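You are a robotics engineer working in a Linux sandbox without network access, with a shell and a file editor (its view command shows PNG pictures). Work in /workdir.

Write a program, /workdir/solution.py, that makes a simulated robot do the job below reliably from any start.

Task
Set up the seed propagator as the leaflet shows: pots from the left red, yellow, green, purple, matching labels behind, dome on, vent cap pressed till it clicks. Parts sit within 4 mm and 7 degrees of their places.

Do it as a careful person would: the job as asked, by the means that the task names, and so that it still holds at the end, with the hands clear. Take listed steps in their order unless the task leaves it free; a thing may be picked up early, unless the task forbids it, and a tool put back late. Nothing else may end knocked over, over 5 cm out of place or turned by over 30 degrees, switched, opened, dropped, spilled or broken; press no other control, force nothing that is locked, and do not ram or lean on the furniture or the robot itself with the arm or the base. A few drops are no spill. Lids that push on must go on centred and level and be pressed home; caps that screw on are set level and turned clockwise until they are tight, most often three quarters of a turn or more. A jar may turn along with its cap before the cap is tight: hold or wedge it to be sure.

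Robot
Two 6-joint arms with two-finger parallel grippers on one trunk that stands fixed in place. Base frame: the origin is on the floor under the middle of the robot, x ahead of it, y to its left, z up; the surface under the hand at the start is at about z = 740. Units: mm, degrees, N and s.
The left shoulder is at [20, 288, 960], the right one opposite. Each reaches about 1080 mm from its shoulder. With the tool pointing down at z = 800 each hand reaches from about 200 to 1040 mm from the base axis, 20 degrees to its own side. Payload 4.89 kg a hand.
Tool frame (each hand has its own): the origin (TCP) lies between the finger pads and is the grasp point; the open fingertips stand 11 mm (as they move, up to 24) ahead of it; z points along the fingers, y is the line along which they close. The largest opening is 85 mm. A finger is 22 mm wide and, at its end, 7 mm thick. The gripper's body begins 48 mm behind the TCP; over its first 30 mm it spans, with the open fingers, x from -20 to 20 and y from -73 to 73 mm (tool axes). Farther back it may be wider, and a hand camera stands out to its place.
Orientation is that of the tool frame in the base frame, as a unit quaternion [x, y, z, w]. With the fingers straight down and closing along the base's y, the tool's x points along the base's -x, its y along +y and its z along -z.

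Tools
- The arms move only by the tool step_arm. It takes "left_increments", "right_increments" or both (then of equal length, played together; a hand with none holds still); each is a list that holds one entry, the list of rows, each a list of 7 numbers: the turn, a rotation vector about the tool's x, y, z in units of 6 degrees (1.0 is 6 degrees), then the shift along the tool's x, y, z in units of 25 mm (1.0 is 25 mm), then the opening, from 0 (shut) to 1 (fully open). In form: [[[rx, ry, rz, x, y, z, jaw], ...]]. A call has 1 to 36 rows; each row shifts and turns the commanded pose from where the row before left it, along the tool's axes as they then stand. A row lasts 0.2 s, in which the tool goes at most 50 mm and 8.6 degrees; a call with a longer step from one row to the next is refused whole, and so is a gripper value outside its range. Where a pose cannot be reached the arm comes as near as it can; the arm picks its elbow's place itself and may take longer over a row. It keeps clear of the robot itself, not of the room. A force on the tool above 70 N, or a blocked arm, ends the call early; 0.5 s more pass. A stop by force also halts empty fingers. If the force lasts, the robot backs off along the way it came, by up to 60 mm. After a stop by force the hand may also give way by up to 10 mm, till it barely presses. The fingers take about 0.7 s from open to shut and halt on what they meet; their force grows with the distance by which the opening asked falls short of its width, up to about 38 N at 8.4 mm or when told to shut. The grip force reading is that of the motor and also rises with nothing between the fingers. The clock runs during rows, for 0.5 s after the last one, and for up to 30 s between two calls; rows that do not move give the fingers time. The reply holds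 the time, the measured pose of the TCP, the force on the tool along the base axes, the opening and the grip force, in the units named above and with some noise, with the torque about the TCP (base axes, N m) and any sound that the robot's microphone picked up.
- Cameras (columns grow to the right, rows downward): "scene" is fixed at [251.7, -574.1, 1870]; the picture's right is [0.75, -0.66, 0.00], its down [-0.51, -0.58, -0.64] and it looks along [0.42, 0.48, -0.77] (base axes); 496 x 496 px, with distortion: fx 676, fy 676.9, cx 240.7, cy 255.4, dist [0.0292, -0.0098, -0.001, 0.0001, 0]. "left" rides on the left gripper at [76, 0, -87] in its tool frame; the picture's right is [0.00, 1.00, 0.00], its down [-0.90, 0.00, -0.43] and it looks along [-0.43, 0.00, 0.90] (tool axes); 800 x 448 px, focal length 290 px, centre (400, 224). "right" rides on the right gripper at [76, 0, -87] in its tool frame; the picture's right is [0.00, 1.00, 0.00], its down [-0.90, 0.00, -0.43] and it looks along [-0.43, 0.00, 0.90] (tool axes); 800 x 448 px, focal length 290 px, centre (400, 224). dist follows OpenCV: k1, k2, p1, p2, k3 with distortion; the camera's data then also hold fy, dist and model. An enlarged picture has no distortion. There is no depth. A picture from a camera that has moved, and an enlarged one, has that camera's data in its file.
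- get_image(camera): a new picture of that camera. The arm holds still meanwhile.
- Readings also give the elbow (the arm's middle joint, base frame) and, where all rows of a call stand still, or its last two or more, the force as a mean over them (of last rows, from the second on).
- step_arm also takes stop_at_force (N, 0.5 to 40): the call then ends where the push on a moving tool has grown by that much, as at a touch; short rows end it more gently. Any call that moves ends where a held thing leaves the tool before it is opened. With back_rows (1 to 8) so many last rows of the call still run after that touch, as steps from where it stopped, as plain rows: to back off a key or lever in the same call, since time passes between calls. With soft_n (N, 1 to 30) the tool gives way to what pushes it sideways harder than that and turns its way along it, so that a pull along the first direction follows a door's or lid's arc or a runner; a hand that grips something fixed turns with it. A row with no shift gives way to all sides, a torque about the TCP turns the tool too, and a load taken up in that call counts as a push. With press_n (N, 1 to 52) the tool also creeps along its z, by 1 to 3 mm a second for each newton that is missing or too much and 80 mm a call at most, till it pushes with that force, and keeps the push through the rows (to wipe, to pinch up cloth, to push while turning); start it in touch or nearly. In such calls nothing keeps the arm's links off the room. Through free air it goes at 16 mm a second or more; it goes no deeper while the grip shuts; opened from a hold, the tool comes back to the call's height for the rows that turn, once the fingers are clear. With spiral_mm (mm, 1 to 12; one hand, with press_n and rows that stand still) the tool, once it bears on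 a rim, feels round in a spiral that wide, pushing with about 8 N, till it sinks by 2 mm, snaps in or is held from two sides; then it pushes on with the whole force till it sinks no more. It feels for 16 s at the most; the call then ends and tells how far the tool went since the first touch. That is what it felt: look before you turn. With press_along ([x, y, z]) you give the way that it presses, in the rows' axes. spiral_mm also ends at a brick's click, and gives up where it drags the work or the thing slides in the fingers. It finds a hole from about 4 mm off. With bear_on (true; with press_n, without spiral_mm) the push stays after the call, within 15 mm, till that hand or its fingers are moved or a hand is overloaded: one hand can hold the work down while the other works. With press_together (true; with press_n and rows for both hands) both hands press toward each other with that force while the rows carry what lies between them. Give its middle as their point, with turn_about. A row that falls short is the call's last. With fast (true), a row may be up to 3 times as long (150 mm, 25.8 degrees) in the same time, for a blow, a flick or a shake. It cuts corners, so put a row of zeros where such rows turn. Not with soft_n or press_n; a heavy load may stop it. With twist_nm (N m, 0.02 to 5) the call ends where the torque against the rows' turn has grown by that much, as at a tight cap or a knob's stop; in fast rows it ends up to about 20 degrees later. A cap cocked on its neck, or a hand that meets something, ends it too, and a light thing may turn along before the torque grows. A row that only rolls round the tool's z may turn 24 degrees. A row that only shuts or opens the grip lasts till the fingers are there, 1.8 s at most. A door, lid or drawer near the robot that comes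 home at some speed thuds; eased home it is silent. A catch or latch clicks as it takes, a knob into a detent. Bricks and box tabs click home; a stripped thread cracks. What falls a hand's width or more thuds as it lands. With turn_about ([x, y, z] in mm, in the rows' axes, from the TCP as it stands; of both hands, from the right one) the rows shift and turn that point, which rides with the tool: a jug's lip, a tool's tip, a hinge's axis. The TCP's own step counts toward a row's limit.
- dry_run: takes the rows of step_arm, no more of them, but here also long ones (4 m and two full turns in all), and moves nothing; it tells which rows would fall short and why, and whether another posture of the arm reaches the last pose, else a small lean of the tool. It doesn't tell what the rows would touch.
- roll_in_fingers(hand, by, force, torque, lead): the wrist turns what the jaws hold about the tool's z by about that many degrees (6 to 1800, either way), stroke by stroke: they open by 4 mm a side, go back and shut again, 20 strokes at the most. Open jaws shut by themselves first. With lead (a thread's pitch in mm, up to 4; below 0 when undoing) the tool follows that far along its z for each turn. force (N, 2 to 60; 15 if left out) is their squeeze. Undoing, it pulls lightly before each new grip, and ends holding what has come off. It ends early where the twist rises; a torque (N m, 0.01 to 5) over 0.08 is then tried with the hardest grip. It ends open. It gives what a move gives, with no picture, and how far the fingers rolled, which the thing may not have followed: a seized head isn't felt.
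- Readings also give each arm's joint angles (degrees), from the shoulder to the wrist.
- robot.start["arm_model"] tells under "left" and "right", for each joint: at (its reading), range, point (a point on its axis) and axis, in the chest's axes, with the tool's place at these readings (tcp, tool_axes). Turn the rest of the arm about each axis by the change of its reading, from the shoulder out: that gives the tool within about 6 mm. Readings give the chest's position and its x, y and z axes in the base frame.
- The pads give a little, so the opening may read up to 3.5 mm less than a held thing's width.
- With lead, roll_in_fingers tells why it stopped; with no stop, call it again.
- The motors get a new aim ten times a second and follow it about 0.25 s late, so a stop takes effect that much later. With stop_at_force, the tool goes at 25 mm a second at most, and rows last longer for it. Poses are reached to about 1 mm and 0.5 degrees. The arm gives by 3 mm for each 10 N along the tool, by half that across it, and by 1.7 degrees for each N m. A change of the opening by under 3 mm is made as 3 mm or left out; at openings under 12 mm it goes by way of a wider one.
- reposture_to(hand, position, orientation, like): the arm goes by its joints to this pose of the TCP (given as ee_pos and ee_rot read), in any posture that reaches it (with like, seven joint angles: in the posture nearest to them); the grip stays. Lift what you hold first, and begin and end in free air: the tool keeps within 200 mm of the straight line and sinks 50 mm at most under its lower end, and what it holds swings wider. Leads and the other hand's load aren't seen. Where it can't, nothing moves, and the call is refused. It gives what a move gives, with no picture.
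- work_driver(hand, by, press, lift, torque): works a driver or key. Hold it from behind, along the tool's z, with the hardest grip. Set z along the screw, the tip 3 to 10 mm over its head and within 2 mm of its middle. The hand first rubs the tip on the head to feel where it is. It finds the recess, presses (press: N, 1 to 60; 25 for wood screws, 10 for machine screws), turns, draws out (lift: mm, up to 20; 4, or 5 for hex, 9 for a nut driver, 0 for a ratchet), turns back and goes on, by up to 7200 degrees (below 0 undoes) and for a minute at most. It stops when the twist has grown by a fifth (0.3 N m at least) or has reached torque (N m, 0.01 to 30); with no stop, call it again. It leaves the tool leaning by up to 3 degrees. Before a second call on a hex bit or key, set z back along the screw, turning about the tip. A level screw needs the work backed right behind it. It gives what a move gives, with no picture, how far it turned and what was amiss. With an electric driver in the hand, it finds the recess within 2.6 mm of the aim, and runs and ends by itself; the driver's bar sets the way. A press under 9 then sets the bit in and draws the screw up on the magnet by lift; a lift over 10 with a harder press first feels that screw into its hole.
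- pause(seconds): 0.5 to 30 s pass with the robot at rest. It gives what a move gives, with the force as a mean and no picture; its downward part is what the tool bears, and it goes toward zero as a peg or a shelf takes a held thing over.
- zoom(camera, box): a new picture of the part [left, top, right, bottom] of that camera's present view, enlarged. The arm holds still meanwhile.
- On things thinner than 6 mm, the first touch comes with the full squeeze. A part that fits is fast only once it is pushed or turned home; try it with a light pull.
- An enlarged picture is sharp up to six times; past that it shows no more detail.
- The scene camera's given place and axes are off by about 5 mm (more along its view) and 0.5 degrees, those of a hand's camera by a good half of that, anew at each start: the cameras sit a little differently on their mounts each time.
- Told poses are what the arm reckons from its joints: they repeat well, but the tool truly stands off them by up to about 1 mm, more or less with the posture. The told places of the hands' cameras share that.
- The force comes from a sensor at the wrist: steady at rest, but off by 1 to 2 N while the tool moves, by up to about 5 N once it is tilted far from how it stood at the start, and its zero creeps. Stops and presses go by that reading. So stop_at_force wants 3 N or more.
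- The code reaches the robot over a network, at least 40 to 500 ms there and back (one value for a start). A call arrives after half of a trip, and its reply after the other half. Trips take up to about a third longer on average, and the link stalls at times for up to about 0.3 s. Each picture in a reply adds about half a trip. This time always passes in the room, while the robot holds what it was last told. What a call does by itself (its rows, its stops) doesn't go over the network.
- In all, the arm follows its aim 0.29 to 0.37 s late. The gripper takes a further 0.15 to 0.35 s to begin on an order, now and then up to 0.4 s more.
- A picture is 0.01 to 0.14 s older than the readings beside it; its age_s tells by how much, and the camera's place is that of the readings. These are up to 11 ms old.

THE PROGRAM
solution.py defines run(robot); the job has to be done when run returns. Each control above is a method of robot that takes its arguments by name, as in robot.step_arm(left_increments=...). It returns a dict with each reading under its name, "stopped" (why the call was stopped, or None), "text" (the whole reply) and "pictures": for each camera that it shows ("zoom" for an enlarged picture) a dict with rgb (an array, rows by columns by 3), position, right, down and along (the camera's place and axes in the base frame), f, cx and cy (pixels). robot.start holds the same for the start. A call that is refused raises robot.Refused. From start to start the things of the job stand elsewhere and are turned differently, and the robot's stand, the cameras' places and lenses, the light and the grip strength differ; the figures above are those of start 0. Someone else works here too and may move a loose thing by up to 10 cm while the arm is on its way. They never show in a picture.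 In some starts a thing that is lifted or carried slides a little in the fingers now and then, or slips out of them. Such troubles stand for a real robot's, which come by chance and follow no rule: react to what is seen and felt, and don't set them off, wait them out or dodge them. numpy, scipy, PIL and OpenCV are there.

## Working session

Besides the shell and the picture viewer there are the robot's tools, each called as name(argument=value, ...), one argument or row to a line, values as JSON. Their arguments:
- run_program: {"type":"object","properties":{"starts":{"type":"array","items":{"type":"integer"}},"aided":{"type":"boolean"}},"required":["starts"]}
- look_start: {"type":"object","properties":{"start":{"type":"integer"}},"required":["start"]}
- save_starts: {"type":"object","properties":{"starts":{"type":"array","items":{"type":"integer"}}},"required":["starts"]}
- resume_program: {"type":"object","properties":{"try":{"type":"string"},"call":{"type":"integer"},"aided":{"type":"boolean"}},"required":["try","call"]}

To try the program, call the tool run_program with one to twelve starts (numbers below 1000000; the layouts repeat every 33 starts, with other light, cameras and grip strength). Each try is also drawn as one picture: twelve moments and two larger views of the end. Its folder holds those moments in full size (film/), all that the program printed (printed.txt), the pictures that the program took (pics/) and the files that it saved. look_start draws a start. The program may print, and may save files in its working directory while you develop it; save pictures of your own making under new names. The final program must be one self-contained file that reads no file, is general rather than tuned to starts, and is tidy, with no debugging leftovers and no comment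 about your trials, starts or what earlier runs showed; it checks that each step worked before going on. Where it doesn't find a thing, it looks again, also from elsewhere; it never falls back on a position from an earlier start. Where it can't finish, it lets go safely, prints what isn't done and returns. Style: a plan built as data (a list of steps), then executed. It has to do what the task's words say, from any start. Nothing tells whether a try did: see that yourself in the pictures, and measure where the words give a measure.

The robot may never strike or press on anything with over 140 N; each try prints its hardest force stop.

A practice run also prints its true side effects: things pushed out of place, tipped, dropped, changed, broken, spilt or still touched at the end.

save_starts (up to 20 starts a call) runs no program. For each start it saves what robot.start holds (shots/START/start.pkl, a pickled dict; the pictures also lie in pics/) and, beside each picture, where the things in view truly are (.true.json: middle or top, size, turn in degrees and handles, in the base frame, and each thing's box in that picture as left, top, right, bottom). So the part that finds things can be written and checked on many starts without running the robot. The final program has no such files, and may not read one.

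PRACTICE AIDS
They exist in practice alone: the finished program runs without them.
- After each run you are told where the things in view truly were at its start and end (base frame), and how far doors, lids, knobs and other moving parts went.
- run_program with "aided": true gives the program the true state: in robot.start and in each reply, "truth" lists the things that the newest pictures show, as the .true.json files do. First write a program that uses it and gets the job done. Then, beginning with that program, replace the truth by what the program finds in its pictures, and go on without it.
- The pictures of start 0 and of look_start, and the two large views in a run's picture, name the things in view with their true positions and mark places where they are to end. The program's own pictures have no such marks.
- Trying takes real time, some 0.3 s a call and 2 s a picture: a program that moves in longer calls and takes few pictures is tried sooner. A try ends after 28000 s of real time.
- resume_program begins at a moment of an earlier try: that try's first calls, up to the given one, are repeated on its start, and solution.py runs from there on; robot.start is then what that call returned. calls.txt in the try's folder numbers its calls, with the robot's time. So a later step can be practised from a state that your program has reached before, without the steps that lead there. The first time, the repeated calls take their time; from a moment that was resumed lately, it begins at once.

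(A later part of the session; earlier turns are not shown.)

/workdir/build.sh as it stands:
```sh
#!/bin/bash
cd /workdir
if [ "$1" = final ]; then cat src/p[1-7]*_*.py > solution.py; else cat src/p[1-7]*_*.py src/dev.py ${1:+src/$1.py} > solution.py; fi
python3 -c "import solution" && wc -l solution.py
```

```bash
cd /workdir && cat src/p4_arm.py src/p5a_bench.py
```

```text
# ---------------------------------------------------------------- the arms

DOWN = frame(pitch=180)    # fingers straight down, closing along y, the camera toward the robot
LENS = frame((76, 0, -87), pitch=-25.45) @ frame(yaw=90)    # the camera in the tool's frame
PICTURE, FOCAL = np.array([800, 448]), 290.0
FULL_OPENING = 85.0
PICK_PLAY, PUT_PLAY = 12, 6    # how much wider than a part the jaws open to take it and to leave it
ELBOW_ROOM = 45.0    # how far a forearm may always go outside of its shoulder


class Trouble(Exception):
    """A step didn't go as it should; it may be tried again."""


def fingertip(opening):
    """How far the fingertips stand ahead of the TCP."""
    return float(np.interp(opening, (0, 17, 42, 59, 85), (24, 23.6, 21.7, 18.5, 10.5)))


def finger_solids(opening):
    tip = fingertip(opening)
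    sections = ((11, 7, 0, 6), (11, 13, 6, 40), (20, 31, 40, 65))
    return [box(half_width, thickness / 2, tip - end, tip - start, y=side * (opening + thickness) / 2)
            for half_width, thickness, start, end in sections for side in (-1, 1)]


def hand_solids(opening):
    return finger_solids(opening) + [box(20, 73, -95, -48), cylinder(40, -240, -78),
                                     box(18, 30, -120, -79, x=80), box(11, 30, -119, -77, x=-39)]


@lru_cache(maxsize=None)
def hand_surface(opening):
    return np.vstack([solid.surface(3 if index < 4 else 12) for index, solid in enumerate(hand_solids(opening))])


def pointing(position, yaw=0.0, lean=0.0):
    """A tool pose whose fingers point down and lean toward the direction `yaw`."""
    return frame(position, yaw, -lean) @ DOWN


def viewpoint(target, distance, yaw=0.0, lean=0.0, above=10.0):
    """The tool pose from which the camera sees the target some degrees above the picture's middle."""
    tool = pointing((0, 0, 0), yaw, lean)
    return frame(target - carry(tool @ LENS @ frame(roll=above), (0, 0, distance))) @ tool


@dataclass
class Grasp:
    arm: "Arm"
    tool: np.ndarray       # the tool's pose in the part's frame
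    width: float
    turn: float = None     # how the part is turned on its seat; None if it can't be seated from this grasp
    spare: float = 3.0     # how far short of that pose the fingers may stop


class Arm:
    def __init__(self, robot, side):
        self.robot, self.side = robot, side
        self.sign = 1 if side == "left" else -1
        self.shoulder = np.add(robot.start["chest position"], robot.start["arm_model"][side]["point"][0])
        self.mount, self.is_calibrated = np.eye(4), False
        self.leeway = ELBOW_ROOM        # how far outside of the shoulder there is known to be room, low down
        self.jaws = FULL_OPENING
        self.load = self.grasp = None   # the part in the fingers, and how it was taken
        self.hold = None                # the load's pose in the tool's frame
        self.usual_hold = None          # that pose as it was grasped, or after its last slide
        self.lie = None                 # a pose in which the load can rest
        self.heard_click = False
        self._read(robot.start)

    def _read(self, reply):
        self.pose = frame(reply[f"{self.side}_ee_pos"])
        self.pose[:3, :3] = Rotation.from_quat(reply[f"{self.side}_ee_rot"]).as_matrix()
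        self.opening = reply[f"{self.side}_width"]
        self.heard_click |= any(sound in str(reply.get("heard")) for sound in ("snap", "click"))
        if self.load is not None:
            self.load.pose = self.pose @ self.hold

    def posture(self, pose):
        """Where the forearm ends, seen from the shoulder, and the last joint's angle at a pose."""
        wrist = pose[:3, 3] - 242 * pose[:3, 2] - self.shoulder
        bearing = np.arctan2(wrist[1], wrist[0]) + self.sign * np.arcsin(134 / norm(wrist[:2]))
        across = np.array([-np.sin(bearing), np.cos(bearing), 0])
        link = np.cross(pose[:3, 2], across)
        link /= norm(link)
        return (wrist - 100 * link + 134 * self.sign * across,
                np.degrees(np.arctan2(-link @ pose[:3, 1], -link @ pose[:3, 0])))

    def reaches(self, pose):
        """Whether the arm gets there without swinging its forearm out to where a wall may be."""
        forearm, roll = self.posture(pose)
        leeway = self.leeway if forearm[2] < 225 else ELBOW_ROOM
        return norm(forearm) < 802 and abs(roll) < 160 and self.sign * forearm[1] < leeway

    def bulk(self, pose, opening):
        """Points on the hand, and under the joints behind it."""
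        joints = np.linspace(carry(pose, (0, 0, -242)), self.shoulder + self.posture(pose)[0], 4)
        return np.vstack([carry(pose, hand_surface(round(opening))),
                          *(joint + circle(45, -66, 8)[:, :3] for joint in joints)])

    def between(self, start, goal, shares):
        """Poses on the straight way, turning so that the last joint stays within its range."""
        swing = Rotation.align_vectors([goal[:3, 2]], [start[:3, 2]])[0].as_rotvec(degrees=True)
        twist = turn_between(nudge([0, 0, 0, *swing]) @ start, goal)[2]
        needed = self.posture(start)[1] - self.posture(goal)[1]
        twist = needed + wrap(twist - needed)
        poses = np.array([nudge([0, 0, 0, *share * swing]) @ start @ frame(yaw=share * twist)
                          for share in shares])
        poses[:, :3, 3] = start[:3, 3] + np.outer(shares, goal[:3, 3] - start[:3, 3])
        return poses

    def _path(self, waypoints, pace, is_eased):
        poses = (self.pose,) + waypoints
        return [row for a, b in zip(poses, poses[1:]) for row in self._rows(a, b, pace, is_eased)]

    def _rows(self, start, goal, pace, is_eased):
        sweep = 20 * norm(turn_between(*self.between(start, goal, (0.45, 0.5))))
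        count = int(max(norm(goal[:3, 3] - start[:3, 3]) / pace, sweep / 7.5)) + 1
        steps = np.r_[0.3, 0.7, np.ones(count - 1), 0.7, 0.3] if is_eased and count > 1 else np.ones(count)
        poses = self.between(start, goal, np.r_[0, np.cumsum(steps)] / steps.sum())
        return [[*turn_between(a, b) / 6, *(inv(a) @ b)[:3, 3] / 25, self.jaws / FULL_OPENING]
                for a, b in zip(poses, poses[1:])]

    def _play(self, rows, **options):
        for first in range(0, len(rows), 36):
            chunk = np.array(rows[first:first + 36], float).tolist()
            reply = self.robot.step_arm(**{f"{self.side}_increments": [chunk]}, **options)
            self._read(reply)
            if self.load is not None and (self.opening < self.grasp.width - 6
                                          or "left the tool" in (reply["stopped"] or "")):
                lost, self.load = self.load, None
                lost.holder, lost.is_astray = None, True
                raise Trouble(f"the {lost.name} slipped out of the fingers")
            if reply["stopped"]:
                break
        return reply

    def _stand(self, count, **options):
        return self._play([[0, 0, 0, 0, 0, 0, self.jaws / FULL_OPENING]] * count, **options)

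    def move(self, *waypoints, pace=40.0):
        reply = self._play(self._path(waypoints, pace, True))
        if reply["stopped"]:
            raise Trouble(f"the {self.side} arm was stopped: {reply['stopped']}")

    def feel(self, *waypoints, force=6.0, pace=2.0):
        """Creeps along until the hand meets something; tells whether it did."""
        return bool(self._play(self._path(waypoints, pace, False), stop_at_force=force)["stopped"])

    def press(self, force):
        """Pushes straight down."""
        self._stand(10, press_n=force, press_along=(-self.pose[2, :3]).tolist())

    def set_jaws(self, opening):
        self.jaws = float(np.clip(opening, 0, FULL_OPENING))
        self._stand(1)

    def take(self, part, grasp):
        """Shuts the jaws on a part, which centres it between them."""
        self.set_jaws(grasp.width - 9)
        if not -5 < self.opening - grasp.width < 2.5:
            raise Trouble(f"the jaws shut to {self.opening:.0f} mm on the {part.name}")
        self.load, self.grasp, self.hold = part, grasp, inv(self.pose) @ part.pose
        self.hold[1, 3] -= carry(self.hold, grasp.tool[:3, 3])[1]
        self.usual_hold, self.lie = self.hold, part.pose if grasp.turn is None else part.place
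        part.holder, part.is_seated, part.has_fallen = self, False, False

    def release(self):
        if self.load.holder is self:
            self.load.holder = None
        self.load = None
        self.set_jaws(self.grasp.width + PUT_PLAY)

    def look(self, points):
        """An enlarged picture that takes in the points, as far as the camera's view allows."""
        local = carry(inv(self.pose @ LENS), points)
        pixels = np.clip(PICTURE / 2 + FOCAL * local[:, :2] / np.maximum(local[:, 2:], 20), 0, PICTURE)
        size = PICTURE * np.clip((np.ptp(pixels, axis=0) / PICTURE).max(), 0.3, 1)
        corner = np.clip((pixels.min(axis=0) + pixels.max(axis=0) - size) / 2, 0, PICTURE - size)
        reply = self.robot.zoom(camera=self.side, box=np.r_[corner, corner + size].astype(int).tolist())
        margin = (1, -0.3 if self.load is None else 1.3, 1)
        fingers = [(self.pose, replace(solid, half=solid.half + margin)) for solid in finger_solids(self.opening)]
        return View(reply["pictures"]["zoom"], self.mount, fingers)


# ---------------------------------------------------------------- the bench

# Spots of the table that are looked at in turn: the side, x, y and the camera's distance.
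TOUR = (("left", 820, 420, 420), ("left", 820, 130, 420), ("right", 790, -140, 400),
        ("right", 920, -140, 300), ("left", 820, 600, 420), ("right", 900, 30, 300),
        ("right", 880, -300, 330), ("left", 620, 380, 420), ("left", 620, 100, 380),
        ("right", 620, -160, 380), ("left", 930, 200, 300), ("right", 720, -400, 380))
# The hand's yaw and lean, and how far it stands to the side.
CALIBRATION_VIEWS = ((0, 0, 90), (0, 0, -90), (70, 0, 0), (140, -15, 0), (0, 25, 0), (-70, 0, 0), (-140, -15, 0))
# How far back and to the side the camera stands, as shares of its distance.
PAIRED_VIEWS = ((0, 0.25), (0, -0.25))
ROUND_VIEWS = ((0, 0.45), (0.35, 0), (0, -0.45))


def around(point, radius):
    return point + circle(radius, 0, 12)[:, :3]


def extent(part, margin):
    """Points that span a part and a margin round it."""
    corners = carry(part.pose, part.shape.edges[:, :3])
    return np.vstack([corners + sign * margin * axis for axis in np.eye(3) for sign in (-1, 1)])


class Bench:
    """The two arms, and what is known about the parts."""

    def __init__(self, robot):
        self.arms = {side: Arm(robot, side) for side in ("left", "right")}
        self.refusal = robot.Refused
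        self.parts = parts_list()
        self.trough = self.parts["trough"]
        self.stands = []     # the labels' holders
        self.misses = []     # poses of the tool at which a grasp came to nothing

    def known(self):
        return [part for part in self.parts.values() if part.pose is not None]

    def solids(self, *besides):
        return self.stands + [solid for part in self.known() if part not in besides and not part.is_astray
                              for solid in part.placed_solids()]

    def other(self, arm):
        return next(other for other in self.arms.values() if other is not arm)

    def free_arm(self, point):
        """The nearest arm whose hand is empty."""
        return min(self.arms.values(), key=lambda arm: (arm.load is not None, norm(arm.shoulder - point)))

    # ------------------------------------------------------------ getting about

    def room(self, arm, poses, opening=None):
        """How far the hand and its load keep from all other parts at these poses."""
        points = [arm.bulk(pose, arm.opening if opening is None else opening) for pose in poses]
        if arm.load is not None:
            load = np.vstack([solid.surface(8) for solid in arm.load.shape.solids])
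            points += [carry(pose @ arm.hold, load) for pose in poses]
        return clearance(np.vstack(points), self.solids(arm.load))

    def travel(self, arm, goal, opening=None):
        """Goes up, across and down to a pose, with the other arm out of the way."""
        self.park(self.other(arm))
        self.cross(arm, goal, opening)

    def cross(self, arm, goal, opening):
        """Goes to a pose at a height that clears all parts; empty jaws change their opening up there."""
        opening = None if arm.load else opening
        shares = np.linspace(0, 1, int(norm(goal[:2, 3] - arm.pose[:2, 3]) / 15) + 8)
        lowest = min(arm.pose[2, 3], goal[2, 3])
        for level in np.arange(lowest, lowest + 300, 8):
            ends = [raised(pose, max(level - pose[2, 3], 0)) for pose in (arm.pose, goal)]
            if self.room(arm, arm.between(*ends, shares), opening) > (12 if arm.load else 20):
                break
        if ends[0][2, 3] > arm.pose[2, 3]:
            arm.move(ends[0], pace=20)
        if opening is not None:
            arm.jaws = opening
        arm.move(*([ends[1], goal] if ends[1][2, 3] > goal[2, 3] else [goal]), pace=30 if arm.load else 45)

    def park(self, arm):
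        rest = pointing((450, 350 * arm.sign, 1000))
        if norm(arm.pose[:3, 3] - rest[:3, 3]) > 30:
            self.cross(arm, rest, FULL_OPENING)

    def vantage(self, arm, target, distance, aside):
        """A pose in reach from which the camera sees a spot, leaning the hand if it has to; or None."""
        poses = (viewpoint(target, nearer * distance, yaw * arm.sign, lean, 26 if arm.load else 10)
                 @ frame((*np.multiply(aside, nearer * distance), 0))
                 for nearer in (1, 0.85, 0.7) for lean in (0, 8, 16, 24, 32) for yaw in (0, 30, 60, -30, 90))
        return next(filter(arm.reaches, poses), None)

    def look_round(self, arm, target, distance, points, asides=((0, 0),)):
        """Takes pictures of the points round a spot, from those places beside it that are in reach."""
        views = []
        for aside in asides:
            goal = self.vantage(arm, target, distance, aside)
            if goal is not None:
                self.travel(arm, goal, FULL_OPENING)
                views.append(arm.look(points))
        return views

    # ------------------------------------------------------------ finding things

    def put_at(self, part, pose):
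        """Notes where a part is; whatever sits in the trough goes along with the trough."""
        if part.shape.symmetry == 180 and slant(pose) < 30:
            facing = -90 if part.pose is None else heading(part.pose)
            pose = pose @ frame(yaw=180 * (abs(wrap(heading(pose) - facing)) > 90))
        if part is self.trough and part.pose is not None:
            pose = levelled(pose, pose[2, 3])
            shift = pose @ inv(part.pose)
            for member in self.known():
                if member.is_seated:
                    member.pose = shift @ member.pose
        part.pose, part.is_astray = pose, False
        for arm in self.arms.values():
            arm.leeway = max(arm.leeway, arm.sign * (part.middle - arm.shoulder)[1] + 120)

    def surroundings(self, part):
        """The solids that may hide a part or be in its way; the trough takes its contents along."""
        return self.solids(part, *(member for member in self.known() if member.is_seated and part is self.trough))

    def upright_sightings(self, arm, view, part):
        """Searches a picture for a part that stands on a board, and for one on the table."""
        levels = (TABLE,) if part is self.trough else (TABLE + BOARD, TABLE)[:1 + arm.is_calibrated]
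        rise = 1.0 if arm.is_calibrated else 6.0
        return [search(view, part, frame((0, 0, level)), self.surroundings(part), rise) for level in levels]

    def accept(self, part, sighting):
        """Takes a sighting for the part, if it is plain and the spot is free."""
        seen = replace(part, pose=sighting.pose)
        is_found = (sighting.is_plain and seen.heights.min() > TABLE - 15
                    and clearance(carry(seen.pose, part.shape.edges[:, :3]), self.surroundings(part)) > -8
                    and all(norm(other.middle - seen.middle) > 15 or other.is_astray or slant(seen.pose) > 10
                            for other in self.known() if other is not part and other.shape is part.shape))
        if is_found:
            self.put_at(part, sighting.pose)
        return is_found

    def spot(self, arm, view, part):
        """Searches a picture for a part that stands upright."""
        sightings = self.upright_sightings(arm, view, part)
        return self.accept(part, sightings[-1] if sightings[-1].rank > 1.4 * sightings[0].rank else sightings[0])

    def locate(self, arm, views, part, target, reach):
        """Searches pictures of a spot for a part, whichever way it lies."""
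        others = self.surroundings(part)
        guesses = [replace(part, pose=sighting.pose) for view in views[:2]
                   for sighting in self.upright_sightings(arm, view, part) if sighting.is_sure]
        fits = [track(views, guess, adrift(guess, 1.5), others) for guess in guesses]
        if part is not self.trough:
            fits.append(search_fallen(views, part, target, others, reach))
        part.has_fallen = True
        return any(self.accept(part, fit) for fit in sorted(fits, key=lambda fit: -fit.rank)[:1])

    def find(self, parts, arms, enough=None):
        """Looks the table over until the parts, or enough of them, are found."""
        missing = list(parts)
        for side, x, y, distance in TOUR:
            arm = self.arms[side]
            if arm in arms and missing and not (enough and enough(missing)):
                target = np.array([x, y, TABLE + 30])
                for view in self.look_round(arm, target, distance, around(target, 0.45 * distance)):
                    missing = [part for part in missing if not self.spot(arm, view, part)]
        return missing

    def confirm(self, view, part, shift=4.0):
        """Measures a part anew, close to where it was last seen."""
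        is_loose = part.has_fallen or part.holder is not None
        freedom = adrift(part, shift / 2) if is_loose else resting(part, shift, min(shift, 2), 2)
        sighting = track([view], part, freedom, self.solids(part))
        if sighting.is_sure:
            self.put_at(part, sighting.pose)
        return sighting

    def confirm_seated(self, view, part):
        """Measures where a part lies within the play of its seat."""
        part.pose = levelled(part.pose, part.place[2, 3])
        sighting = track([view], part, resting(part, 0.7, 0.7, 0.5, 0.1), self.solids(part))
        if sighting.is_sure:
            part.pose = sighting.pose

    def find_again(self, part):
        """Looks for a part that isn't where it was: round its last place first, then all over."""
        part.is_astray = True
        last = part.middle[:2]
        near = (260, 400) if part.shape.radius < 50 else (340, 420)
        tour = sorted(((np.array([x, y]), 380) for _, x, y, _ in TOUR), key=lambda spot: norm(spot[0] - last))
        for place, distance in [(last, distance) for distance in near] + tour:
            target = np.r_[place, TABLE + 35]
            arm = self.free_arm(target)
            views = self.look_round(arm, target, distance, around(target, 0.55 * distance), ROUND_VIEWS)
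            if views and self.locate(arm, views, part, target, 0.5 * distance):
                return
        raise Trouble(f"the {part.name} is nowhere to be seen")

    def measure_trough(self, arm):
        """Measures the empty trough from both ends."""
        for _ in range(3):
            rim = carry(self.trough.pose, (0, 0, TROUGH.height))
            views = self.look_round(arm, rim, 280, extent(self.trough, 20), PAIRED_VIEWS)
            sighting = track(views, self.trough, resting(self.trough, 3, 0.7, 1), self.solids(self.trough))
            if sighting.is_sure and sighting.support > 0.7:
                return self.put_at(self.trough, sighting.pose)
            self.find_again(self.trough)

    def follow_trough(self, views):
        """Checks that the trough is still there, and measures it anew by all that sits in it."""
        members = [part for part in self.known() if part.is_seated]
        edges = np.vstack([carry_edges(inv(self.trough.pose) @ m.pose, m.shape.edges) for m in members])
        group = Part("propagator", replace(TROUGH, edges=edges, solids=[], skin=None), pose=self.trough.pose)
        sighting = track(views, group, resting(group, 2, 1, 0.5, 0.1), self.solids())
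        if sighting.is_sure and len(members) > 1:
            self.put_at(self.trough, sighting.pose)
        return sighting.is_sure

    def follow_load(self, arm, view):
        """Measures how the load sits in the fingers, where it may have slid."""
        part = replace(arm.load, pose=arm.pose @ arm.usual_hold)
        pivot = arm.pose @ frame((0, 0, fingertip(arm.opening) - 8))
        spin = 0.5 if part.shape.symmetry == 360 else 1.0
        still, slid = (track([view], part, Freedom(pivot, np.array(spread)), self.solids(arm.load))
                       for spread in ((0.7, 0.5, 0.7, 0.5, 1, spin), (4, 0.5, 4, 1, 7, spin)))
        sighting = slid if slid.rank > 1.15 * still.rank else still
        if sighting.is_sure:
            arm.load.pose, arm.hold = sighting.pose, inv(arm.pose) @ sighting.pose
            if sighting is slid:
                arm.usual_hold = arm.hold
        return sighting.is_sure
```

```bash
cd /workdir && cat src/p5c_grasps.py src/p6_steps.py
```

```text
# ---------------------------------------------------------------- choosing grasps

MEETING = (620, 0, 1000)    # where one hand passes a part to the other
LEANS = (0, 5, 10, 15, 20, 25, 30, 35, 40, -10, -20)


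def grip_pose(grip, yaw, lean):
    """The tool's pose in a part's frame, with the pads as far down the part as they may go."""
    sine = np.sin(np.radians(lean))
    aside = np.clip(0.5 * (grip.high - grip.low) * sine, -8, 8)
    crossing = (0, 0, grip.low + (11 - abs(aside)) * abs(sine))
    return pointing(crossing, yaw, lean) @ frame((-aside, 0, -fingertip(grip.width)))


def meeting_pose(given, taken):
    """A pose of the part at which two hands with these grasps come from their own sides; or None."""
    lean = slant(given.tool, taken.tool) / 2
    for yaw in (35, 50):
        ways = [pointing(MEETING, yaw - 90 * grasp.arm.sign, lean) for grasp in (given, taken)]
        pose = frame(MEETING)
        pose[:3, :3] = Rotation.align_vectors(
            [ways[0][:3, 2], ways[1][:3, 2], ways[0][:3, 0]],
            [given.tool[:3, 2], taken.tool[:3, 2], given.tool[:3, 0]], (1, 1, 1e-3))[0].as_matrix()
        if all(grasp.arm.reaches(pose @ grasp.tool @ frame((0, 0, -back), turn))
               for grasp in (given, taken) for back, turn in ((0, 15), (70, -15))):
            return pose
    return None


class Planner:
    """Weighs the ways to get a part from where it lies onto its seat."""

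    def __init__(self, bench, part):
        self.bench, self.part, self.shape = bench, part, part.shape
        floor = TABLE + BOARD * (part.heights.min() > TABLE + BOARD - 4)
        self.solids = bench.solids(part) + [(np.eye(4), box(2000, 2000, 0, floor - 2))]
        self.level = max(member.heights.max() for member in bench.known() if member.is_seated) + 20
        self.yaws = (-90, 90) if self.shape.symmetry else range(-180, 180, 10)
        self._seatings = {}

    def strain(self, arm, tool, opening, lift):
        """How awkward a pose is: close to other things, steep, with the wrist turned far, or tried before."""
        if slant(tool, DOWN) > 52 or not (arm.reaches(tool) and arm.reaches(raised(tool, lift))):
            return np.inf
        room = clearance(arm.bulk(tool, opening), self.solids)
        misses = sum(norm(tool[:3, 3] - miss[:3, 3]) < 14 and norm(turn_between(tool, miss)) < 25
                     for miss in self.bench.misses)
        return (4 * max(5 - room, 0) + 100 * (room < 0.5) + 40 * misses
                + slant(tool, DOWN) / 4 + abs(arm.posture(tool)[1]) / 30)

    def picking(self, arm, tool, width):
        lift = max(self.level - self.part.heights.min(), 75)
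        return self.strain(arm, self.part.pose @ tool, width + PICK_PLAY, lift)

    def seatings(self, arm, grip, lean):
        """The cost of setting the part down, for each direction in which the hand may face."""
        if (arm, grip.low, lean) not in self._seatings:
            place = self.part.place
            self._seatings[arm, grip.low, lean] = {
                yaw: 20 * (lean < 0) + self.strain(arm, place @ grip_pose(grip, yaw, lean),
                                                   grip.width + PUT_PLAY, self.level - place[2, 3])
                for yaw in self.yaws}
        return self._seatings[arm, grip.low, lean]

    def direct(self):
        """The best grasp from which the part goes straight onto its seat, with its cost."""
        grip, best = self.shape.grip, (np.inf, None)
        reversal = np.inf if self.shape is PLATE else 15 * (self.shape is LABEL)
        for lean, arm in product(LEANS, self.bench.arms.values()):
            if abs(lean) / 4 > best[0]:
                break
            for yaw in self.yaws:
                tool = grip_pose(grip, yaw, lean)
                picking = self.picking(arm, tool, grip.width)
                for final, seating in self.seatings(arm, grip, lean).items() if picking < best[0] else ():
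                    cost = picking + seating + (0 if final == yaw else reversal)
                    if cost < best[0]:
                        best = cost, Grasp(arm, tool, grip.width, final - yaw)
        return best

    def pinches(self):
        """The grasps that only pick the part up, with their costs."""
        spins = (0,) if self.shape.symmetry else range(0, 180, 20)
        asides = (0, 5, -5, 9, -9, 13, -13) if self.shape.is_flat else (0, 5, -5)
        own = self.part.placed_solids()
        for pinch, spin in product(self.shape.pinches, spins):
            jaws, tip = frame(pinch.patch.mean(axis=0), spin) @ pinch.axes, fingertip(pinch.width)
            down = -(self.part.pose @ jaws)[2, :3]
            upright = np.degrees(np.arctan2(down[0], down[2]))
            for lean, aside in product((0, 5, -5, 10, -10, 20, -20, 30, -30), asides):
                tool = jaws @ frame(pitch=upright + lean) @ frame((aside, 0, -tip))
                patch = carry(inv(tool) @ frame(yaw=spin), pinch.patch)
                cover = np.mean((np.abs(patch[:, 0]) < 11) & (patch[:, 2] < tip + 1))
                tips = carry(self.part.pose @ tool @ frame((0, 0, 8)), hand_surface(pinch.width + 4))
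                if cover < 0.3 or abs(down[1]) > 0.7 or clearance(tips, own) < 0.7:
                    continue
                for arm, flip in product(self.bench.arms.values(), (0, 180)):
                    cost = self.picking(arm, tool @ frame((0, 0, -2.5), flip), pinch.width) + 20 * (1 - cover)
                    if cost < 100:
                        yield cost, Grasp(arm, tool @ frame((0, 0, 8), flip), pinch.width, spare=11)

    def meeting(self, given):
        """The other hand's grasp on a part that is held like this, and the part's pose for it; or None."""
        arm = self.bench.other(given.arm)
        hand = [(given.tool, solid) for play in (0, PUT_PLAY) for solid in hand_solids(given.width + play)]
        for shorter in (0, 8)[:1 + self.shape.is_flat]:
            grip = replace(self.shape.grip, low=self.shape.grip.low + shorter)
            cost, lean, final = min((cost, lean, yaw) for lean in LEANS
                                    for yaw, cost in self.seatings(arm, grip, lean).items())
            grasps = [Grasp(arm, grip_pose(grip, yaw, lean), grip.width, final - yaw) for yaw in self.yaws]
            rooms = [clearance(carry(grasp.tool, hand_surface(grip.width + PICK_PLAY)), hand) for grasp in grasps]
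            for index in np.argsort(rooms)[::-1]:
                pose = meeting_pose(given, grasps[index]) if rooms[index] > 3 and cost < 100 else None
                if pose is not None:
                    return grasps[index], pose
        return None

    def choose(self):
        """The best grasp: a direct one if it can be had, else one for passing the part on or laying it aside."""
        best = self.direct()
        if best[0] > 45 and self.part.has_fallen:
            for cost, grasp in sorted(self.pinches(), key=lambda option: option[0])[:60]:
                if cost + 25 > best[0]:
                    break
                cost += 25 if self.meeting(grasp) else 70
                best = min(best, (cost, grasp), key=lambda option: option[0])
        if best[0] > 200:
            raise Trouble(f"neither hand can take the {self.part.name} to its place")
        return best[1]

# ---------------------------------------------------------------- the steps


def calibrate(bench, side):
    """Learns how a hand's camera sits, by looking at the plate or the pots from all round."""
    arm = bench.arms[side]
    wanted = [part for part in bench.parts.values() if part.shape in (PLATE, POT)]
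    plate = bench.parts["plate"]
    missing = bench.find(wanted, [arm], lambda missing: plate not in missing or len(missing) < 3)
    marks = [plate] if plate not in missing else [part for part in wanted if part not in missing]
    if not marks:
        raise Trouble(f"the {side} camera shows neither the plate nor a pot")
    centre = np.mean([part.middle for part in marks], axis=0)
    views = []
    for yaw, lean, aside in CALIBRATION_VIEWS:
        pose = viewpoint(centre, 270, yaw, lean) @ frame((0, aside, 0))
        if arm.reaches(pose):
            bench.travel(arm, pose, FULL_OPENING)
            views.append(arm.look(np.vstack([extent(part, 15) for part in marks])))
    for shift in (6.0, 1.0):
        seen = []
        for view, part in ((view, part) for view in views for part in marks):
            view.camera, others = view.told @ arm.mount, bench.solids(part)
            sighting = track([view], part, resting(part, shift, shift, shift / 5, shift / 8), others)
            if sighting.is_sure:
                seen.append((view, part, in_view(view, part, sighting.pose, others)[0], sighting.pose))
        if len({view for view, *_ in seen}) < 3:
            raise Trouble(f"too few views bear out the {side} camera's place")
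        mount, poses, misfit = fit_mount(seen, marks)
        arm.mount = mount
        for part, pose in poses.items():
            part.pose = pose
    if misfit > 1.0:
        arm.mount = np.eye(4)
        raise Trouble(f"the views of the {side} camera disagree")
    arm.is_calibrated = True


def survey(bench):
    """Finds every part that isn't known yet, the large ones first."""
    unknown = [part for part in bench.parts.values() if part.pose is None]
    missing = bench.find(sorted(unknown, key=lambda part: -part.shape.radius), bench.arms.values())
    if missing:
        raise Trouble("not found: " + ", ".join(part.name for part in missing))
    bench.stands = [(part.pose, part.shape.stand) for part in bench.known() if part.shape.stand is not None]


def offset(part, pose):
    """How far the part's middle is from where it would be at that pose, and by what angle."""
    shift = norm(part.middle - carry(pose, (0, 0, part.shape.height / 2)))
    turn = wrap(heading(inv(pose) @ part.pose), part.shape.symmetry) if part.shape.symmetry else 0
    return shift, np.hypot(turn, slant(part.pose, pose))


def hover(part, grasp, height):
    """The grasp's pose, drawn back until the fingertips are that high above the part."""
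    tool = part.pose @ grasp.tool
    way = np.array([0, 0, 1]) - tool[2, 1] * tool[:3, 1]
    tips = carry(tool, hand_surface(grasp.width + PICK_PLAY))[:, 2].min()
    top = carry(part.pose, (0, 0, part.shape.height))[2] if part.shape.radius > 50 else part.heights.max()
    return frame(way / way[2] * (top + height - tips)) @ tool


def close_in(bench, part, grasp):
    """Brings the open fingers round the part, and shuts them."""
    arm, goal, expected = grasp.arm, part.pose @ grasp.tool, part.pose
    bench.misses.append(goal)
    arm.feel(goal, pace=3 if grasp.spare < 5 else 1.5)
    if norm(arm.pose[:3, 3] - goal[:3, 3]) > grasp.spare:
        raise Trouble(f"the fingers met something on their way to the {part.name}")
    sighting = bench.confirm(arm.look(extent(part, 10)), part, 1.5)
    if sighting.share > 0.2 and not (sighting.is_sure and offset(part, expected)[0] < 4):
        raise Trouble(f"the {part.name} isn't between the fingers")
    arm.take(part, grasp)
    bench.misses.clear()


def pick(bench, part):
    """Takes the part and lifts it off."""
    for count in range(5):
        grasp, expected = Planner(bench, part).choose(), part.pose
        arm = grasp.arm
        bench.travel(arm, hover(part, grasp, 22), grasp.width + PICK_PLAY)
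        view = arm.look(extent(part, 25))
        sighting = bench.confirm(view, part)
        if max(offset(part, expected)) < 5 if sighting.is_sure else count and sighting.share < 0.2:
            break
        if not sighting.is_sure:
            bench.find_again(part)
    else:
        raise Trouble(f"the {part.name} doesn't stay put")
    arm.move(hover(part, grasp, 8))
    close_in(bench, part, grasp)
    for hand in bench.arms.values():
        hand.heard_click = False
    arm.move(raised(arm.pose, 18), pace=8)


def look_at_load(bench, arm):
    if not bench.follow_load(arm, arm.look(extent(arm.load, 10))):
        raise Trouble(f"the {arm.load.name} doesn't show in the fingers")


def hand_over(bench, part):
    """Passes a part that was picked up askew to the other hand, which takes it the right way."""
    giver = part.holder
    look_at_load(bench, giver)
    meeting = Planner(bench, part).meeting(replace(giver.grasp, tool=inv(giver.hold)))
    if meeting is None:
        lay_aside(bench, giver)
        raise Trouble(f"the {part.name} had to be laid aside for a new grasp")
    grasp, pose = meeting
    taker = grasp.arm
    bench.travel(giver, pose @ inv(giver.hold))
    look_at_load(bench, giver)
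    taker.jaws = grasp.width + PICK_PLAY
    taker.move(*(part.pose @ grasp.tool @ frame((0, 0, -back)) for back in (110, 45)))
    if not bench.confirm(taker.look(extent(part, 20)), part).is_sure:
        raise Trouble(f"the other hand doesn't see the {part.name}")
    taker.move(part.pose @ grasp.tool @ frame((0, 0, -30)), pace=10)
    close_in(bench, part, grasp)
    giver.release()
    giver.move(giver.pose @ frame((0, 0, -100)), pace=12)


def lay_aside(bench, arm):
    """Sets the load down on a free spot of the table."""
    part = arm.load
    lying = replace(part, pose=arm.lie)
    poses = (frame((x, y, TABLE + 30), yaw) @ frame((*-lying.middle[:2], -lying.heights.min())) @ arm.lie @ inv(arm.hold)
             for yaw in (0, 45, -45, 90, -90) for x in (600, 540) for y in arm.sign * np.array([120, 240, 0]))
    goal = next((pose for pose in poses if arm.reaches(pose) and bench.room(arm, [raised(pose, -30)]) > 25), None)
    if goal is not None:
        bench.travel(arm, goal)
    arm.feel(raised(arm.pose, TABLE - 5 - part.heights.min()))
    arm.release()
    part.is_astray = True
    arm.move(raised(arm.pose, 60), pace=10)


def look_at_seat(bench, arm, part):
    """A picture of a part and what is round its seat, by which the seat is measured anew; or None."""
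    view = arm.look(np.vstack([extent(part, 10), around(part.place[:3, 3], 75)]))
    if not bench.follow_trough([view]):
        return None
    if part.parent is not bench.trough:
        bench.confirm_seated(view, part.parent)
    return view


def put(bench, part):
    """Lines the held part up over its seat by sight, sets it down by touch and lets go."""
    arm, shape = part.holder, part.shape

    def over_seat(height):
        return raised(part.place @ frame(yaw=arm.grasp.turn), height) @ inv(arm.hold)

    def misalignment():
        edges = carry(arm.hold, shape.edges[:, :3])
        return norm((carry(arm.pose, edges) - carry(over_seat(shape.entry + 6), edges))[:, :2], axis=1).max()

    def gap():
        return part.pose[2, 3] - part.place[2, 3]

    bench.travel(arm, over_seat(shape.entry + 25))
    for count in range(8):
        look_at_load(bench, arm)
        if look_at_seat(bench, arm, part) is None:
            bench.find_again(bench.trough)
            bench.travel(arm, over_seat(shape.entry + 25))
        elif count > 0 and misalignment() < 1.0 + 0.15 * count:
            break
        else:
            arm.move(over_seat(shape.entry + 6), pace=10)
    else:
        raise Trouble(f"the {part.name} can't be lined up")
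    arm.feel(over_seat(shape.entry + 1), over_seat(-4))
    if gap() > 2.5:
        print("gap", "first", part.name, round(gap(), 1))
        arm.feel(over_seat(-4), force=13, pace=1)
    print("gap", part.name, round(gap(), 1))
    if gap() > 4:
        raise Trouble(f"the {part.name} stuck {gap():.0f} mm above its seat")
    arm.release()
    arm.move(hover(replace(part, pose=part.pose), replace(arm.grasp, tool=inv(arm.hold)), 25), pace=10)


def check_seated(bench, views, part):
    """Makes sure that a part sits in its place."""
    part.is_seated = False
    tip = np.degrees(1 / part.shape.radius)
    home = replace(part, pose=levelled(part.pose, part.place[2, 3]))
    snug, loose = (track(views, home, resting(home, *spreads), bench.solids(part))
                   for spreads in ((1, 0.7, tip, tip / 4), (2.5, 3, 2 * tip, 2 * tip)))
    sighting = loose if loose.rank > 1.15 * snug.rank else snug
    if not sighting.is_sure:
        part.is_astray = True
        raise Trouble(f"the {part.name} doesn't show in its place")
    part.pose = sighting.pose
    shift, angle = offset(part, part.place)
    print("seat", part.name, (inv(part.parent.pose) @ part.pose)[:3, 3].round(1), round(angle, 1), sighting is loose)
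    if shift > 3.2 or angle > 5.5:
        part.is_astray = True
        raise Trouble(f"the {part.name} sits {shift:.0f} mm and {angle:.0f} degrees off its place")
    part.pose, part.is_seated, part.has_fallen = levelled(part.pose, part.place[2, 3]), True, False


def review(bench, *parts):
    """Looks at parts that should be seated from two sides, and checks each."""
    target = np.mean([part.middle for part in parts], axis=0)
    points = np.vstack([extent(part, 40) for part in parts])
    for _ in range(2):
        views = bench.look_round(bench.free_arm(target), target, 230, points, PAIRED_VIEWS)
        if bench.follow_trough(views):
            break
        bench.find_again(bench.trough)
    for part in parts:
        check_seated(bench, views, part)


def inspect(bench, arm, part):
    """Checks a part from where the hand is, if its seat shows from there."""
    view = look_at_seat(bench, arm, part)
    if view is None:
        review(bench, part)
    else:
        check_seated(bench, [view], part)


def seat(bench, name):
    """Gets a part from wherever it is onto its seat."""
    part = bench.parts[name]
    if part.is_astray:
        bench.find_again(part)
    if part.holder is None and np.all(np.less(offset(part, part.place), (4, 7))):
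        return review(bench, part)
    if part.parent is bench.trough:
        bench.measure_trough(part.holder or Planner(bench, part).choose().arm)
    if part.holder is None:
        pick(bench, part)
    if part.holder.grasp.turn is None:
        hand_over(bench, part)
    arm = part.holder
    put(bench, part)
    inspect(bench, arm, part)


def look_over(bench):
    """Checks all pots and labels once more, and sets in anew any that has been disturbed."""
    parts = [part for part in bench.parts.values() if part.shape in (POT, LABEL)]
    for part in parts:
        if not part.is_seated:
            seat(bench, part.name)
    review(bench, *parts)


def press_home(bench, name):
    """Presses on the middle of a part with shut fingers until it clicks."""
    part = bench.parts[name]

    def has_clicked():
        return any(arm.heard_click for arm in bench.arms.values())

    def over_top(arm, lean, height):
        top = carry(part.pose, (0, 0, part.shape.height + height))
        yaw = np.degrees(np.arctan2(*(top - arm.shoulder)[1::-1]))
        return pointing(top, yaw, lean) @ frame((0, 0, -fingertip(0)))

    if has_clicked():
        part.is_astray = False
    elif not part.is_seated:
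        seat(bench, name)
    arm, lean = next((arm, lean) for lean in range(0, 41, 3) for arm in bench.arms.values()
                     if arm.reaches(over_top(arm, lean, 30)))
    bench.travel(arm, over_top(arm, lean, 30), 0.0)
    inspect(bench, arm, part)
    arm.move(over_top(arm, lean, 8))
    arm.feel(over_top(arm, lean, -3), force=4, pace=1)
    for force in (20, 32, 45):
        arm.press(force)
        if has_clicked():
            break
    arm.move(raised(arm.pose, 45), pace=10)
    if not has_clicked():
        part.is_seated = False
        raise Trouble(f"the {part.name} didn't click")
    inspect(bench, arm, part)


def back_off(bench):
    """Frees the hands from whatever they touch, and keeps what they hold."""
    for arm in sorted(bench.arms.values(), key=lambda arm: arm.load is not None):
        if arm.load is None and arm.jaws < arm.opening - 2:
            arm.set_jaws(arm.opening + PUT_PLAY)
        if bench.room(arm, [arm.pose]) < 15 or arm.pose[2, 3] < TABLE + 60:
            arm.move(raised(arm.pose, 20) if arm.load else arm.pose @ frame((0, 0, -45)), pace=8)


def clear_hands(bench):
    for arm in bench.arms.values():
        if arm.load is not None:
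            lay_aside(bench, arm)
    for arm in bench.arms.values():
        bench.park(arm)
```

```bash
cd /workdir && cat src/p7_plan.py src/dev.py src/exp.py; cat harness.py t_route.py t_fall.py lg.sh; ls runs
```

```text
# ---------------------------------------------------------------- the plan

@dataclass(eq=False)
class Step:
    title: str
    action: object
    arguments: tuple = ()
    group: str = None    # the steps of a group may be done in any order


PLAN = [
    Step("calibrate the left camera", calibrate, ("left",)),
    Step("calibrate the right camera", calibrate, ("right",)),
    Step("find all parts", survey),
    Step("set the plate into the trough", seat, ("plate",)),
    *(Step(f"set the {colour} pot in", seat, (f"{colour} pot",), "pots") for colour in ROW),
    *(Step(f"stick the {colour} label in", seat, (f"{colour} label",), "labels") for colour in ROW),
    Step("look the pots and labels over", look_over),
    Step("put the dome on", seat, ("dome",)),
    Step("set the vent cap on", seat, ("cap",)),
    Step("press the vent cap home", press_home, ("cap",)),
    Step("take the hands away", clear_hands),
]
ATTEMPTS = 8


def attempt(bench, step, after_trouble):
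    """Does a step once; tells whether it worked."""
    try:
        if after_trouble:
            back_off(bench)
        step.action(bench, *step.arguments)
        return True
    except (Trouble, bench.refusal) as trouble:
        print(f"Trying to {step.title}: {trouble}.")
        return False


def run(robot):
    bench = Bench(robot)
    pending, failures, went_well = list(PLAN), Counter(), True
    while pending and failures[pending[0]] < ATTEMPTS:
        step = pending[0]
        went_well = attempt(bench, step, not went_well)
        if went_well:
            pending.remove(step)
            continue
        failures[step] += 1
        if step.group and failures[step] == 3 and not any(arm.load for arm in bench.arms.values()):
            pending.remove(step)
            pending.insert(sum(other.group == step.group for other in pending), step)
    if pending:
        any(attempt(bench, PLAN[-1], True) for _ in range(3))
        print("Not done:", "; ".join(step.title for step in pending))


# ======== development wrapper (not part of the final program)
import json as _json, pickle as _pickle, time as _time, os as _os, traceback as _tb
_LOG = []; _FITS = []
_STATE = dict(truth={}, n=0, calls=0)
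_NAMES = {"trough": "stoneware trough", "plate": "pot plate", "dome": "clear dome", "cap": "vent cap", "propagator": "stoneware trough",
          "red label": "tomato label", "yellow label": "pepper label", "green label": "basil label", "purple label": "eggplant label",
          **{f"{c} pot": f"{c} seedling pot" for c in ROW}}
def _log(*a):
    _LOG.append(f"[{_STATE['calls']}] " + " ".join(str(x) for x in a))
_TRUE = {}
def _note_truth(ts):
    for t in ts:
        if 'centre' not in t: continue
        o = _TRUE.get(t['name']); _TRUE[t['name']] = t
        held = [_NAMES[a.load.name] for a in _STATE['arms'] if a.load is not None]
        if t['name'] in held: _TRUE.pop(t['name'])
        elif o and norm(np.subtract(o['centre'], t['centre'])) > 4:
            _log('MOVED', t['name'], o['centre'], t['centre'], 'yaw', o.get('yaw'), t.get('yaw'), 'tilt', t.get('tilt'))
_STATE['arms'] = []
_ai = Arm.__init__
def _ainit(s, *a):
    _ai(s, *a); _STATE['arms'].append(s)
Arm.__init__ = _ainit
class _Spy:
    def __init__(s, robot):
        s._r = robot; s.start = robot.start; s.Refused = robot.Refused; s.rec = [("start", None, robot.start)]
    def __getattr__(s, name):
        def call(**kw):
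            _STATE['calls'] += 1
            r = getattr(s._r, name)(**kw)
            if 'truth' in r:
                _STATE['truth'] = {t['name']: t for t in r['truth']}
                _note_truth(r['truth'])
            q = {k: v for k, v in r.items() if k not in ('pictures',)}
            q['pictures'] = {c: {**p, 'rgb': cv2.imencode('.png', p['rgb'])[1]} for c, p in r.get('pictures', {}).items()}
            s.rec.append((name, kw, q))
            if name == 'step_arm':
                h = 'left' if 'left_increments' in kw else 'right'
                o = {k: v for k, v in kw.items() if 'incr' not in k}
                extra = [l for l in r['text'].split('\n') if not l.startswith(('left_', 'right_', 'clock', 'chest', 'stopped', 'left joints', 'right joints'))]
                _log('  step', h, len(kw[h + '_increments'][0]), o or '', r[h + '_ee_pos'], 'F', r[h + '_wrist_force'], 'w', r[h + '_width'], 't', r['clock'], (r['stopped'] or '').replace('the force on the tool changed by as much as was asked; the commanded pose now lies on the row', 'TOUCH').split('TOUCH')[0] + ('TOUCH' if 'as was asked' in (r['stopped'] or '') else ''), extra or '')
            return r
        return call
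def _err(part, pose):
    t = _STATE['truth'].get(_NAMES.get(part.name))
    if not t or 'centre' not in t: return ''
    e = carry(pose, (0, 0, part.shape.height / 2)) - t['centre']
    dy = wrap(heading(pose) - t['yaw'], part.shape.symmetry) if part.shape.symmetry else 0
    return f"ERR {e.round(1)} {dy:.1f} tilt {slant(pose):.1f}/{t.get('tilt')}"
_depth = [0]
def _wrapfit(f, kind):
    def g(views, part, arg, others, *more):
        _depth[0] += 1
        try: s = f(views, part, arg, others, *more)
        finally: _depth[0] -= 1
        views = views if isinstance(views, list) else [views]
        if _depth[0] == 0 and views:
            view = views[-1]
            _log(kind, part.name + ('[cal]' if kind == 'track' and view._call != _STATE['calls'] or _STATE.get('cal') == _STATE['calls'] else ''), 'OK' if s.is_sure else 'no', f"h{s.share:.2f} s{s.support:.2f} c{s.colour:.2f} m{s.merit:.2f}", s.pose[:3, 3].round(1), f"{heading(s.pose):.1f} t{slant(s.pose):.1f}", _err(part, s.pose))
            _FITS.append(dict(call=view._call, calls=[v._call for v in views], allblinds=[[(p, tuple(vars(o).values())) for p, o in v.blinds] for v in views], kind=kind, name=part.name, held=part.holder is not None, pose=part.pose, arg=(arg.pivot, arg.spread) if kind == 'track' else arg, more=more,
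                              others=[(p, tuple(vars(o).values())) for p, o in others], blinds=[(p, tuple(vars(o).values())) for p, o in view.blinds],
                              mount=inv(view.told) @ view.camera, got=s.pose, sure=s.is_sure, truth=_STATE['truth'].get(_NAMES.get(part.name)),
                              edges=part.shape.edges if part.name == 'propagator' else None))
            for view in views if s.share and (kind != 'search' or s.is_sure) else []:
                if not hasattr(view, '_im'):
                    view._im = np.ascontiguousarray(view._rgb[:, :, ::-1])
                e, _ = in_view(view, part, s.pose, others)
                for u in view.project(carry(s.pose, e[:, :3])):
                    cv2.circle(view._im, tuple((u * 16).astype(int).tolist()), 14, (255, 0, 255) if s.is_sure else (0, 0, 255), -1, cv2.LINE_AA, 4)
                cv2.imwrite(f"ov{view._call:03d}.jpg", view._im)
        return s
    return g
search_fallen = _wrapfit(search_fallen, 'search_fallen'); track = _wrapfit(track, 'track'); search = _wrapfit(search, 'search')
_vi = View.__init__
def _vinit(s, picture, mount, blinds):
    _vi(s, picture, mount, blinds); s._rgb = np.array(picture['rgb']); s._call = _STATE['calls']
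    cv2.imwrite(f"ov{s._call:03d}.jpg", s._rgb[:, :, ::-1])
View.__init__ = _vinit
_fm = fit_mount
def fit_mount(sights, parts):
    m, p, e = _fm(sights, parts); _STATE['cal'] = _STATE['calls']
    _log('mount', m[:3, 3].round(2), turn_between(np.eye(4), m).round(2), 'misfit', round(e, 2), len(sights), [(q.name, _err(q, v)) for q, v in p.items()])
    return m, p, e
_pr = Planner.choose
def _choose(s):
    t0 = _time.process_time(); r = _pr(s); t = s.part.pose @ r.tool
    _log('route', s.part.name, r.arm.side, 'w', r.width, 'slant', round(180 - slant(t)), 'rel', round(180 - slant(r.tool)), 'yaw', round(heading(t @ DOWN)), 'turn', r.turn, f"{_time.process_time() - t0:.0f}s")
    return r
Planner.choose = _choose
_print = print
def print(*a):
    _log('PRINT', *a)
    if a[0] not in ('gap', 'seat'): _print(f"[{_STATE['calls']}]", *a)
_run = run
def run(robot):
    spy = _Spy(robot); t0 = _time.process_time()
    try:
        _run(spy)
    except Exception:
        _print(_tb.format_exc()[-900:])
    finally:
        _print('calls', _STATE['calls'], 'cpu', round(_time.process_time() - t0))
        open('log.txt', 'w').write('\n'.join(_LOG) + '\n')
        _pickle.dump((spy.rec, _FITS), open('rec.pkl', 'wb'))


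# ======== experiment: drop things and photograph them
def _drops(bench):
    rng = np.random.default_rng(int(bench.trough.pose[0, 3] * 1000) % 100000)
    for name in ["red label", "green label", "cap", "yellow label", "purple label", "green pot", "yellow pot", "red pot", "plate", "dome"]:
        part = bench.parts[name]
        try:
            pick(bench, part)
            arm = bench.route.arm
            small = part.shape.radius < 50
            lift = rng.uniform(25, 60) if small else rng.uniform(45, 60)
            arm.move(raised(arm.pose, lift))
            toward = (bench.trough.middle - part.middle) * (1, 1, 0); toward /= norm(toward)
            d = rng.uniform(0, 50) if lift > 40 else 0
            if not small: d = rng.uniform(50, 110) if name == 'plate' else rng.uniform(120, 230)
            tilt = rng.uniform(0, 15) if 'label' in name or not small else rng.uniform(25, 50)
            goal = frame(toward * d) @ arm.pose @ frame(pitch=tilt * rng.choice([-1, 1]))
            if not arm.reaches(goal): goal = frame(toward * d) @ arm.pose @ frame(pitch=tilt)
            if not arm.reaches(goal): goal = frame(toward * d) @ arm.pose @ frame(pitch=-tilt)
            if name == 'dome': goal = raised(goal, 20)
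            arm.move(goal, pace=20)
            arm.release(min(part.shape.grip.width + 35, 85))
            part.is_astray = True
            arm.move(raised(arm.pose, 30))
            target = np.r_[part.middle[:2], TABLE + 25]
            views = bench.look_round(arm, target, 260 if small else 320, around(target, 130 if small else 220), (120, 0, -120))
            t = _STATE['truth'].get(_NAMES[name])
            _log('DROP', name, t and (t['centre'], t.get('yaw'), t.get('tilt')))
            _FITS.append(dict(kind='drop', name=name, pose=part.pose, calls=[v._call for v in views], call=views[-1]._call, allblinds=[[(p, tuple(vars(o).values())) for p, o in v.blinds] for v in views],
                              others=[(p, tuple(vars(o).values())) for p, o in bench.solids(part)], mount=arm.mount, truth=t, target=target))
        except Trouble as e:
            print(name, e); back_off(bench)
PLAN = PLAN[:3] + [("drop", _drops)]
ATTEMPTS = 1
import sys,glob,time,pickle,numpy as np,cv2
exec(''.join(open(f).read() for f in sorted(glob.glob('/workdir/src/p[1-7]*_*.py'))))
np.set_printoptions(precision=2,suppress=True,linewidth=200)
def fits(run):
    rec,F=pickle.load(open(f'/workdir/runs/{run}/rec.pkl','rb')); P=parts_list(); cache={}
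    def one(call,blinds,mount):
        if call not in cache:
            if len(cache)>6: cache.clear()
            d=dict(rec[call][2]['pictures']['zoom']); d['rgb']=cv2.imdecode(d['rgb'],1)
            cache[call]=View(d,mount,[(p,Solid(*o)) for p,o in blinds]); cache[call].rgb=d['rgb']
        cache[call].camera=cache[call].told@mount
        return cache[call]
    for f in F:
        def views(f=f): return [one(c,b,f['mount']) for c,b in zip(f.get('calls',[f['call']]),f.get('allblinds') or [f['blinds']])]
        part=Part('propagator',replace(TROUGH,edges=f['edges'],solids=[],skin=None)) if f['name']=='propagator' else P[f['name']]
        yield f,views,replace(part,pose=f['pose'],holder=f.get('held') or None),[(p,Solid(*o)) for p,o in f['others']]
def overlay(v,part,pose,others,col=(255,0,255),im=None):
    im=np.ascontiguousarray(v.rgb[:,:,::-1]) if im is None else im
    for u in v.project(carry(pose,in_view(v,part,pose,others)[0][:,:3])): cv2.circle(im,tuple((u*16).astype(int).tolist()),14,col,-1,cv2.LINE_AA,4)
    return im
def brief(s): return f"h{s.share:.2f} s{s.support:.2f} c{s.colour:.2f} m{s.merit:.2f} {s.pose[:3,3].round(1)} {heading(s.pose):.0f} t{slant(s.pose):.0f}"
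from harness import *
import json
N={"trough": "stoneware trough", "plate": "pot plate", "dome": "clear dome", "cap": "vent cap",
   "red label": "tomato label", "yellow label": "pepper label", "green label": "basil label", "purple label": "eggplant label",**{f"{c} pot": f"{c} seedling pot" for c in ROW}}
def truth(i):
    T={}
    for f in glob.glob(f'/workdir/shots/{i%33}/pics/*.true.json'):
        for t in json.load(open(f))['things']: T[t['name']]=t
    return T
class R:
    Refused=KeyError
    def __init__(s,i): s.start=pickle.load(open(f'/workdir/shots/{i}/start.pkl','rb'))
def bench_of(i):
    b=Bench(R(i)); T=truth(i)
    for n,p in b.parts.items():
        t=T[N[n]]; c=np.array(t['centre'],float); c[2]=740 if n=='trough' else 752
        b.put_at(p,frame(c,t['yaw']))
    return b
if __name__=='__main__':
  for i in map(int,sys.argv[1:]):
    try: b=bench_of(i)
    except KeyError as e: print(i,'no truth',e); continue
    out=[]; t0=time.time()
    b.stands=[(p.pose,p.shape.stand) for p in b.known() if p.shape.stand is not None]
    for step in PLAN:
        if step.action is not seat: continue
        p=b.parts[step.arguments[0]]
        try:
            r=Planner(b,p).choose(); t=p.pose@r.tool; t2=p.place@frame(yaw=r.turn)@r.tool; s=b.solids(p)
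            rooms=[clearance(r.arm.bulk(q,p.shape.grip.width+k),s) for q,k in ((t,PICK_PLAY),(t2,PUT_PLAY))]
            out.append(f"{r.arm.side[0].upper()}{180-slant(t):.0f}"+('!' if p.shape is LABEL and r.turn else '')+(f"({min(rooms):.0f})" if min(rooms)<4 else ''))
        except Trouble: out.append('FAIL')
        p.pose=p.place; p.is_seated=True
    print(i,b.trough.pose[:2,3],' '.join(out),f"{time.time()-t0:.0f}s",flush=True)
from harness import *
import os
only=os.environ.get('ONLY','')
for r in sys.argv[1:]:
  for f,views,part,others in fits(r):
    if f['kind'] in ('drop','search_fallen') and f['truth'] and only in f['name']:
        V=views(); t=f['truth']; t0=time.time()
        tgt=f['target'] if f['kind']=='drop' else f['arg']
        if part.shape.radius>50 and f['kind']=='drop': tgt=np.r_[tgt[:2],790]
        s=search_fallen(V,part,tgt,others,130)
        e=carry(s.pose,(0,0,part.shape.height/2))-t['centre']
        ok=norm(e)<4 and abs(slant(s.pose)-t['tilt'])<6
        print(r[-2:],f['call'],f['name'],'ok ' if ok else 'BAD','plain' if s.is_plain else 'weak',f"h{s.share:.2f} s{s.support:.2f} c{s.colour:.2f} m{s.merit:.2f}",e.round(1),f"t{slant(s.pose):.0f}/{t['tilt']} {time.time()-t0:.0f}s",flush=True)
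        if not ok or os.environ.get('ALL'):
            cv2.imwrite(f"tmp/f{r[-2:]}_{f['call']}.jpg",np.hstack([cv2.getRectSubPix(overlay(v,part,s.pose,others),(260,260) if part.shape.radius<50 else (520,400),tuple(v.project(np.array([t['centre']],float))[0].tolist())) for v in V]))
#!/bin/bash
# lg.sh run from to [nosteps]
awk -v a=$2 -v b=$3 '{n=substr($1,2,length($1)-2)+0; if(n>=a&&n<=b)print}' /workdir/runs/$1/log.txt | { if [ -n "$4" ]; then grep -v "  step"; else cat; fi; } | uniq | grep -v "track.*\[cal\]" | sed 's/  */ /g' | cut -c1-190
003_start31
004_start31
005_start0
005_start14
005_start15
005_start17
005_start2
005_start22
005_start23
005_start25
005_start31
005_start7
006_start22
007_start31
008_start31
009_start31
010_start31
011_start31
012_start32
013_start31
014_start31
014_start32
015_start0
015_start14
015_start16
015_start2
015_start23
015_start7
016_start31
017_start1
017_start10
017_start11
017_start12
017_start13
017_start3
017_start4
017_start5
017_start6
017_start7
017_start8
017_start9
018_start34
018_start36
018_start40
018_start41
018_start42
018_start45
```

```bash
cd /workdir && ./build.sh
```

```text
1798 solution.py
```

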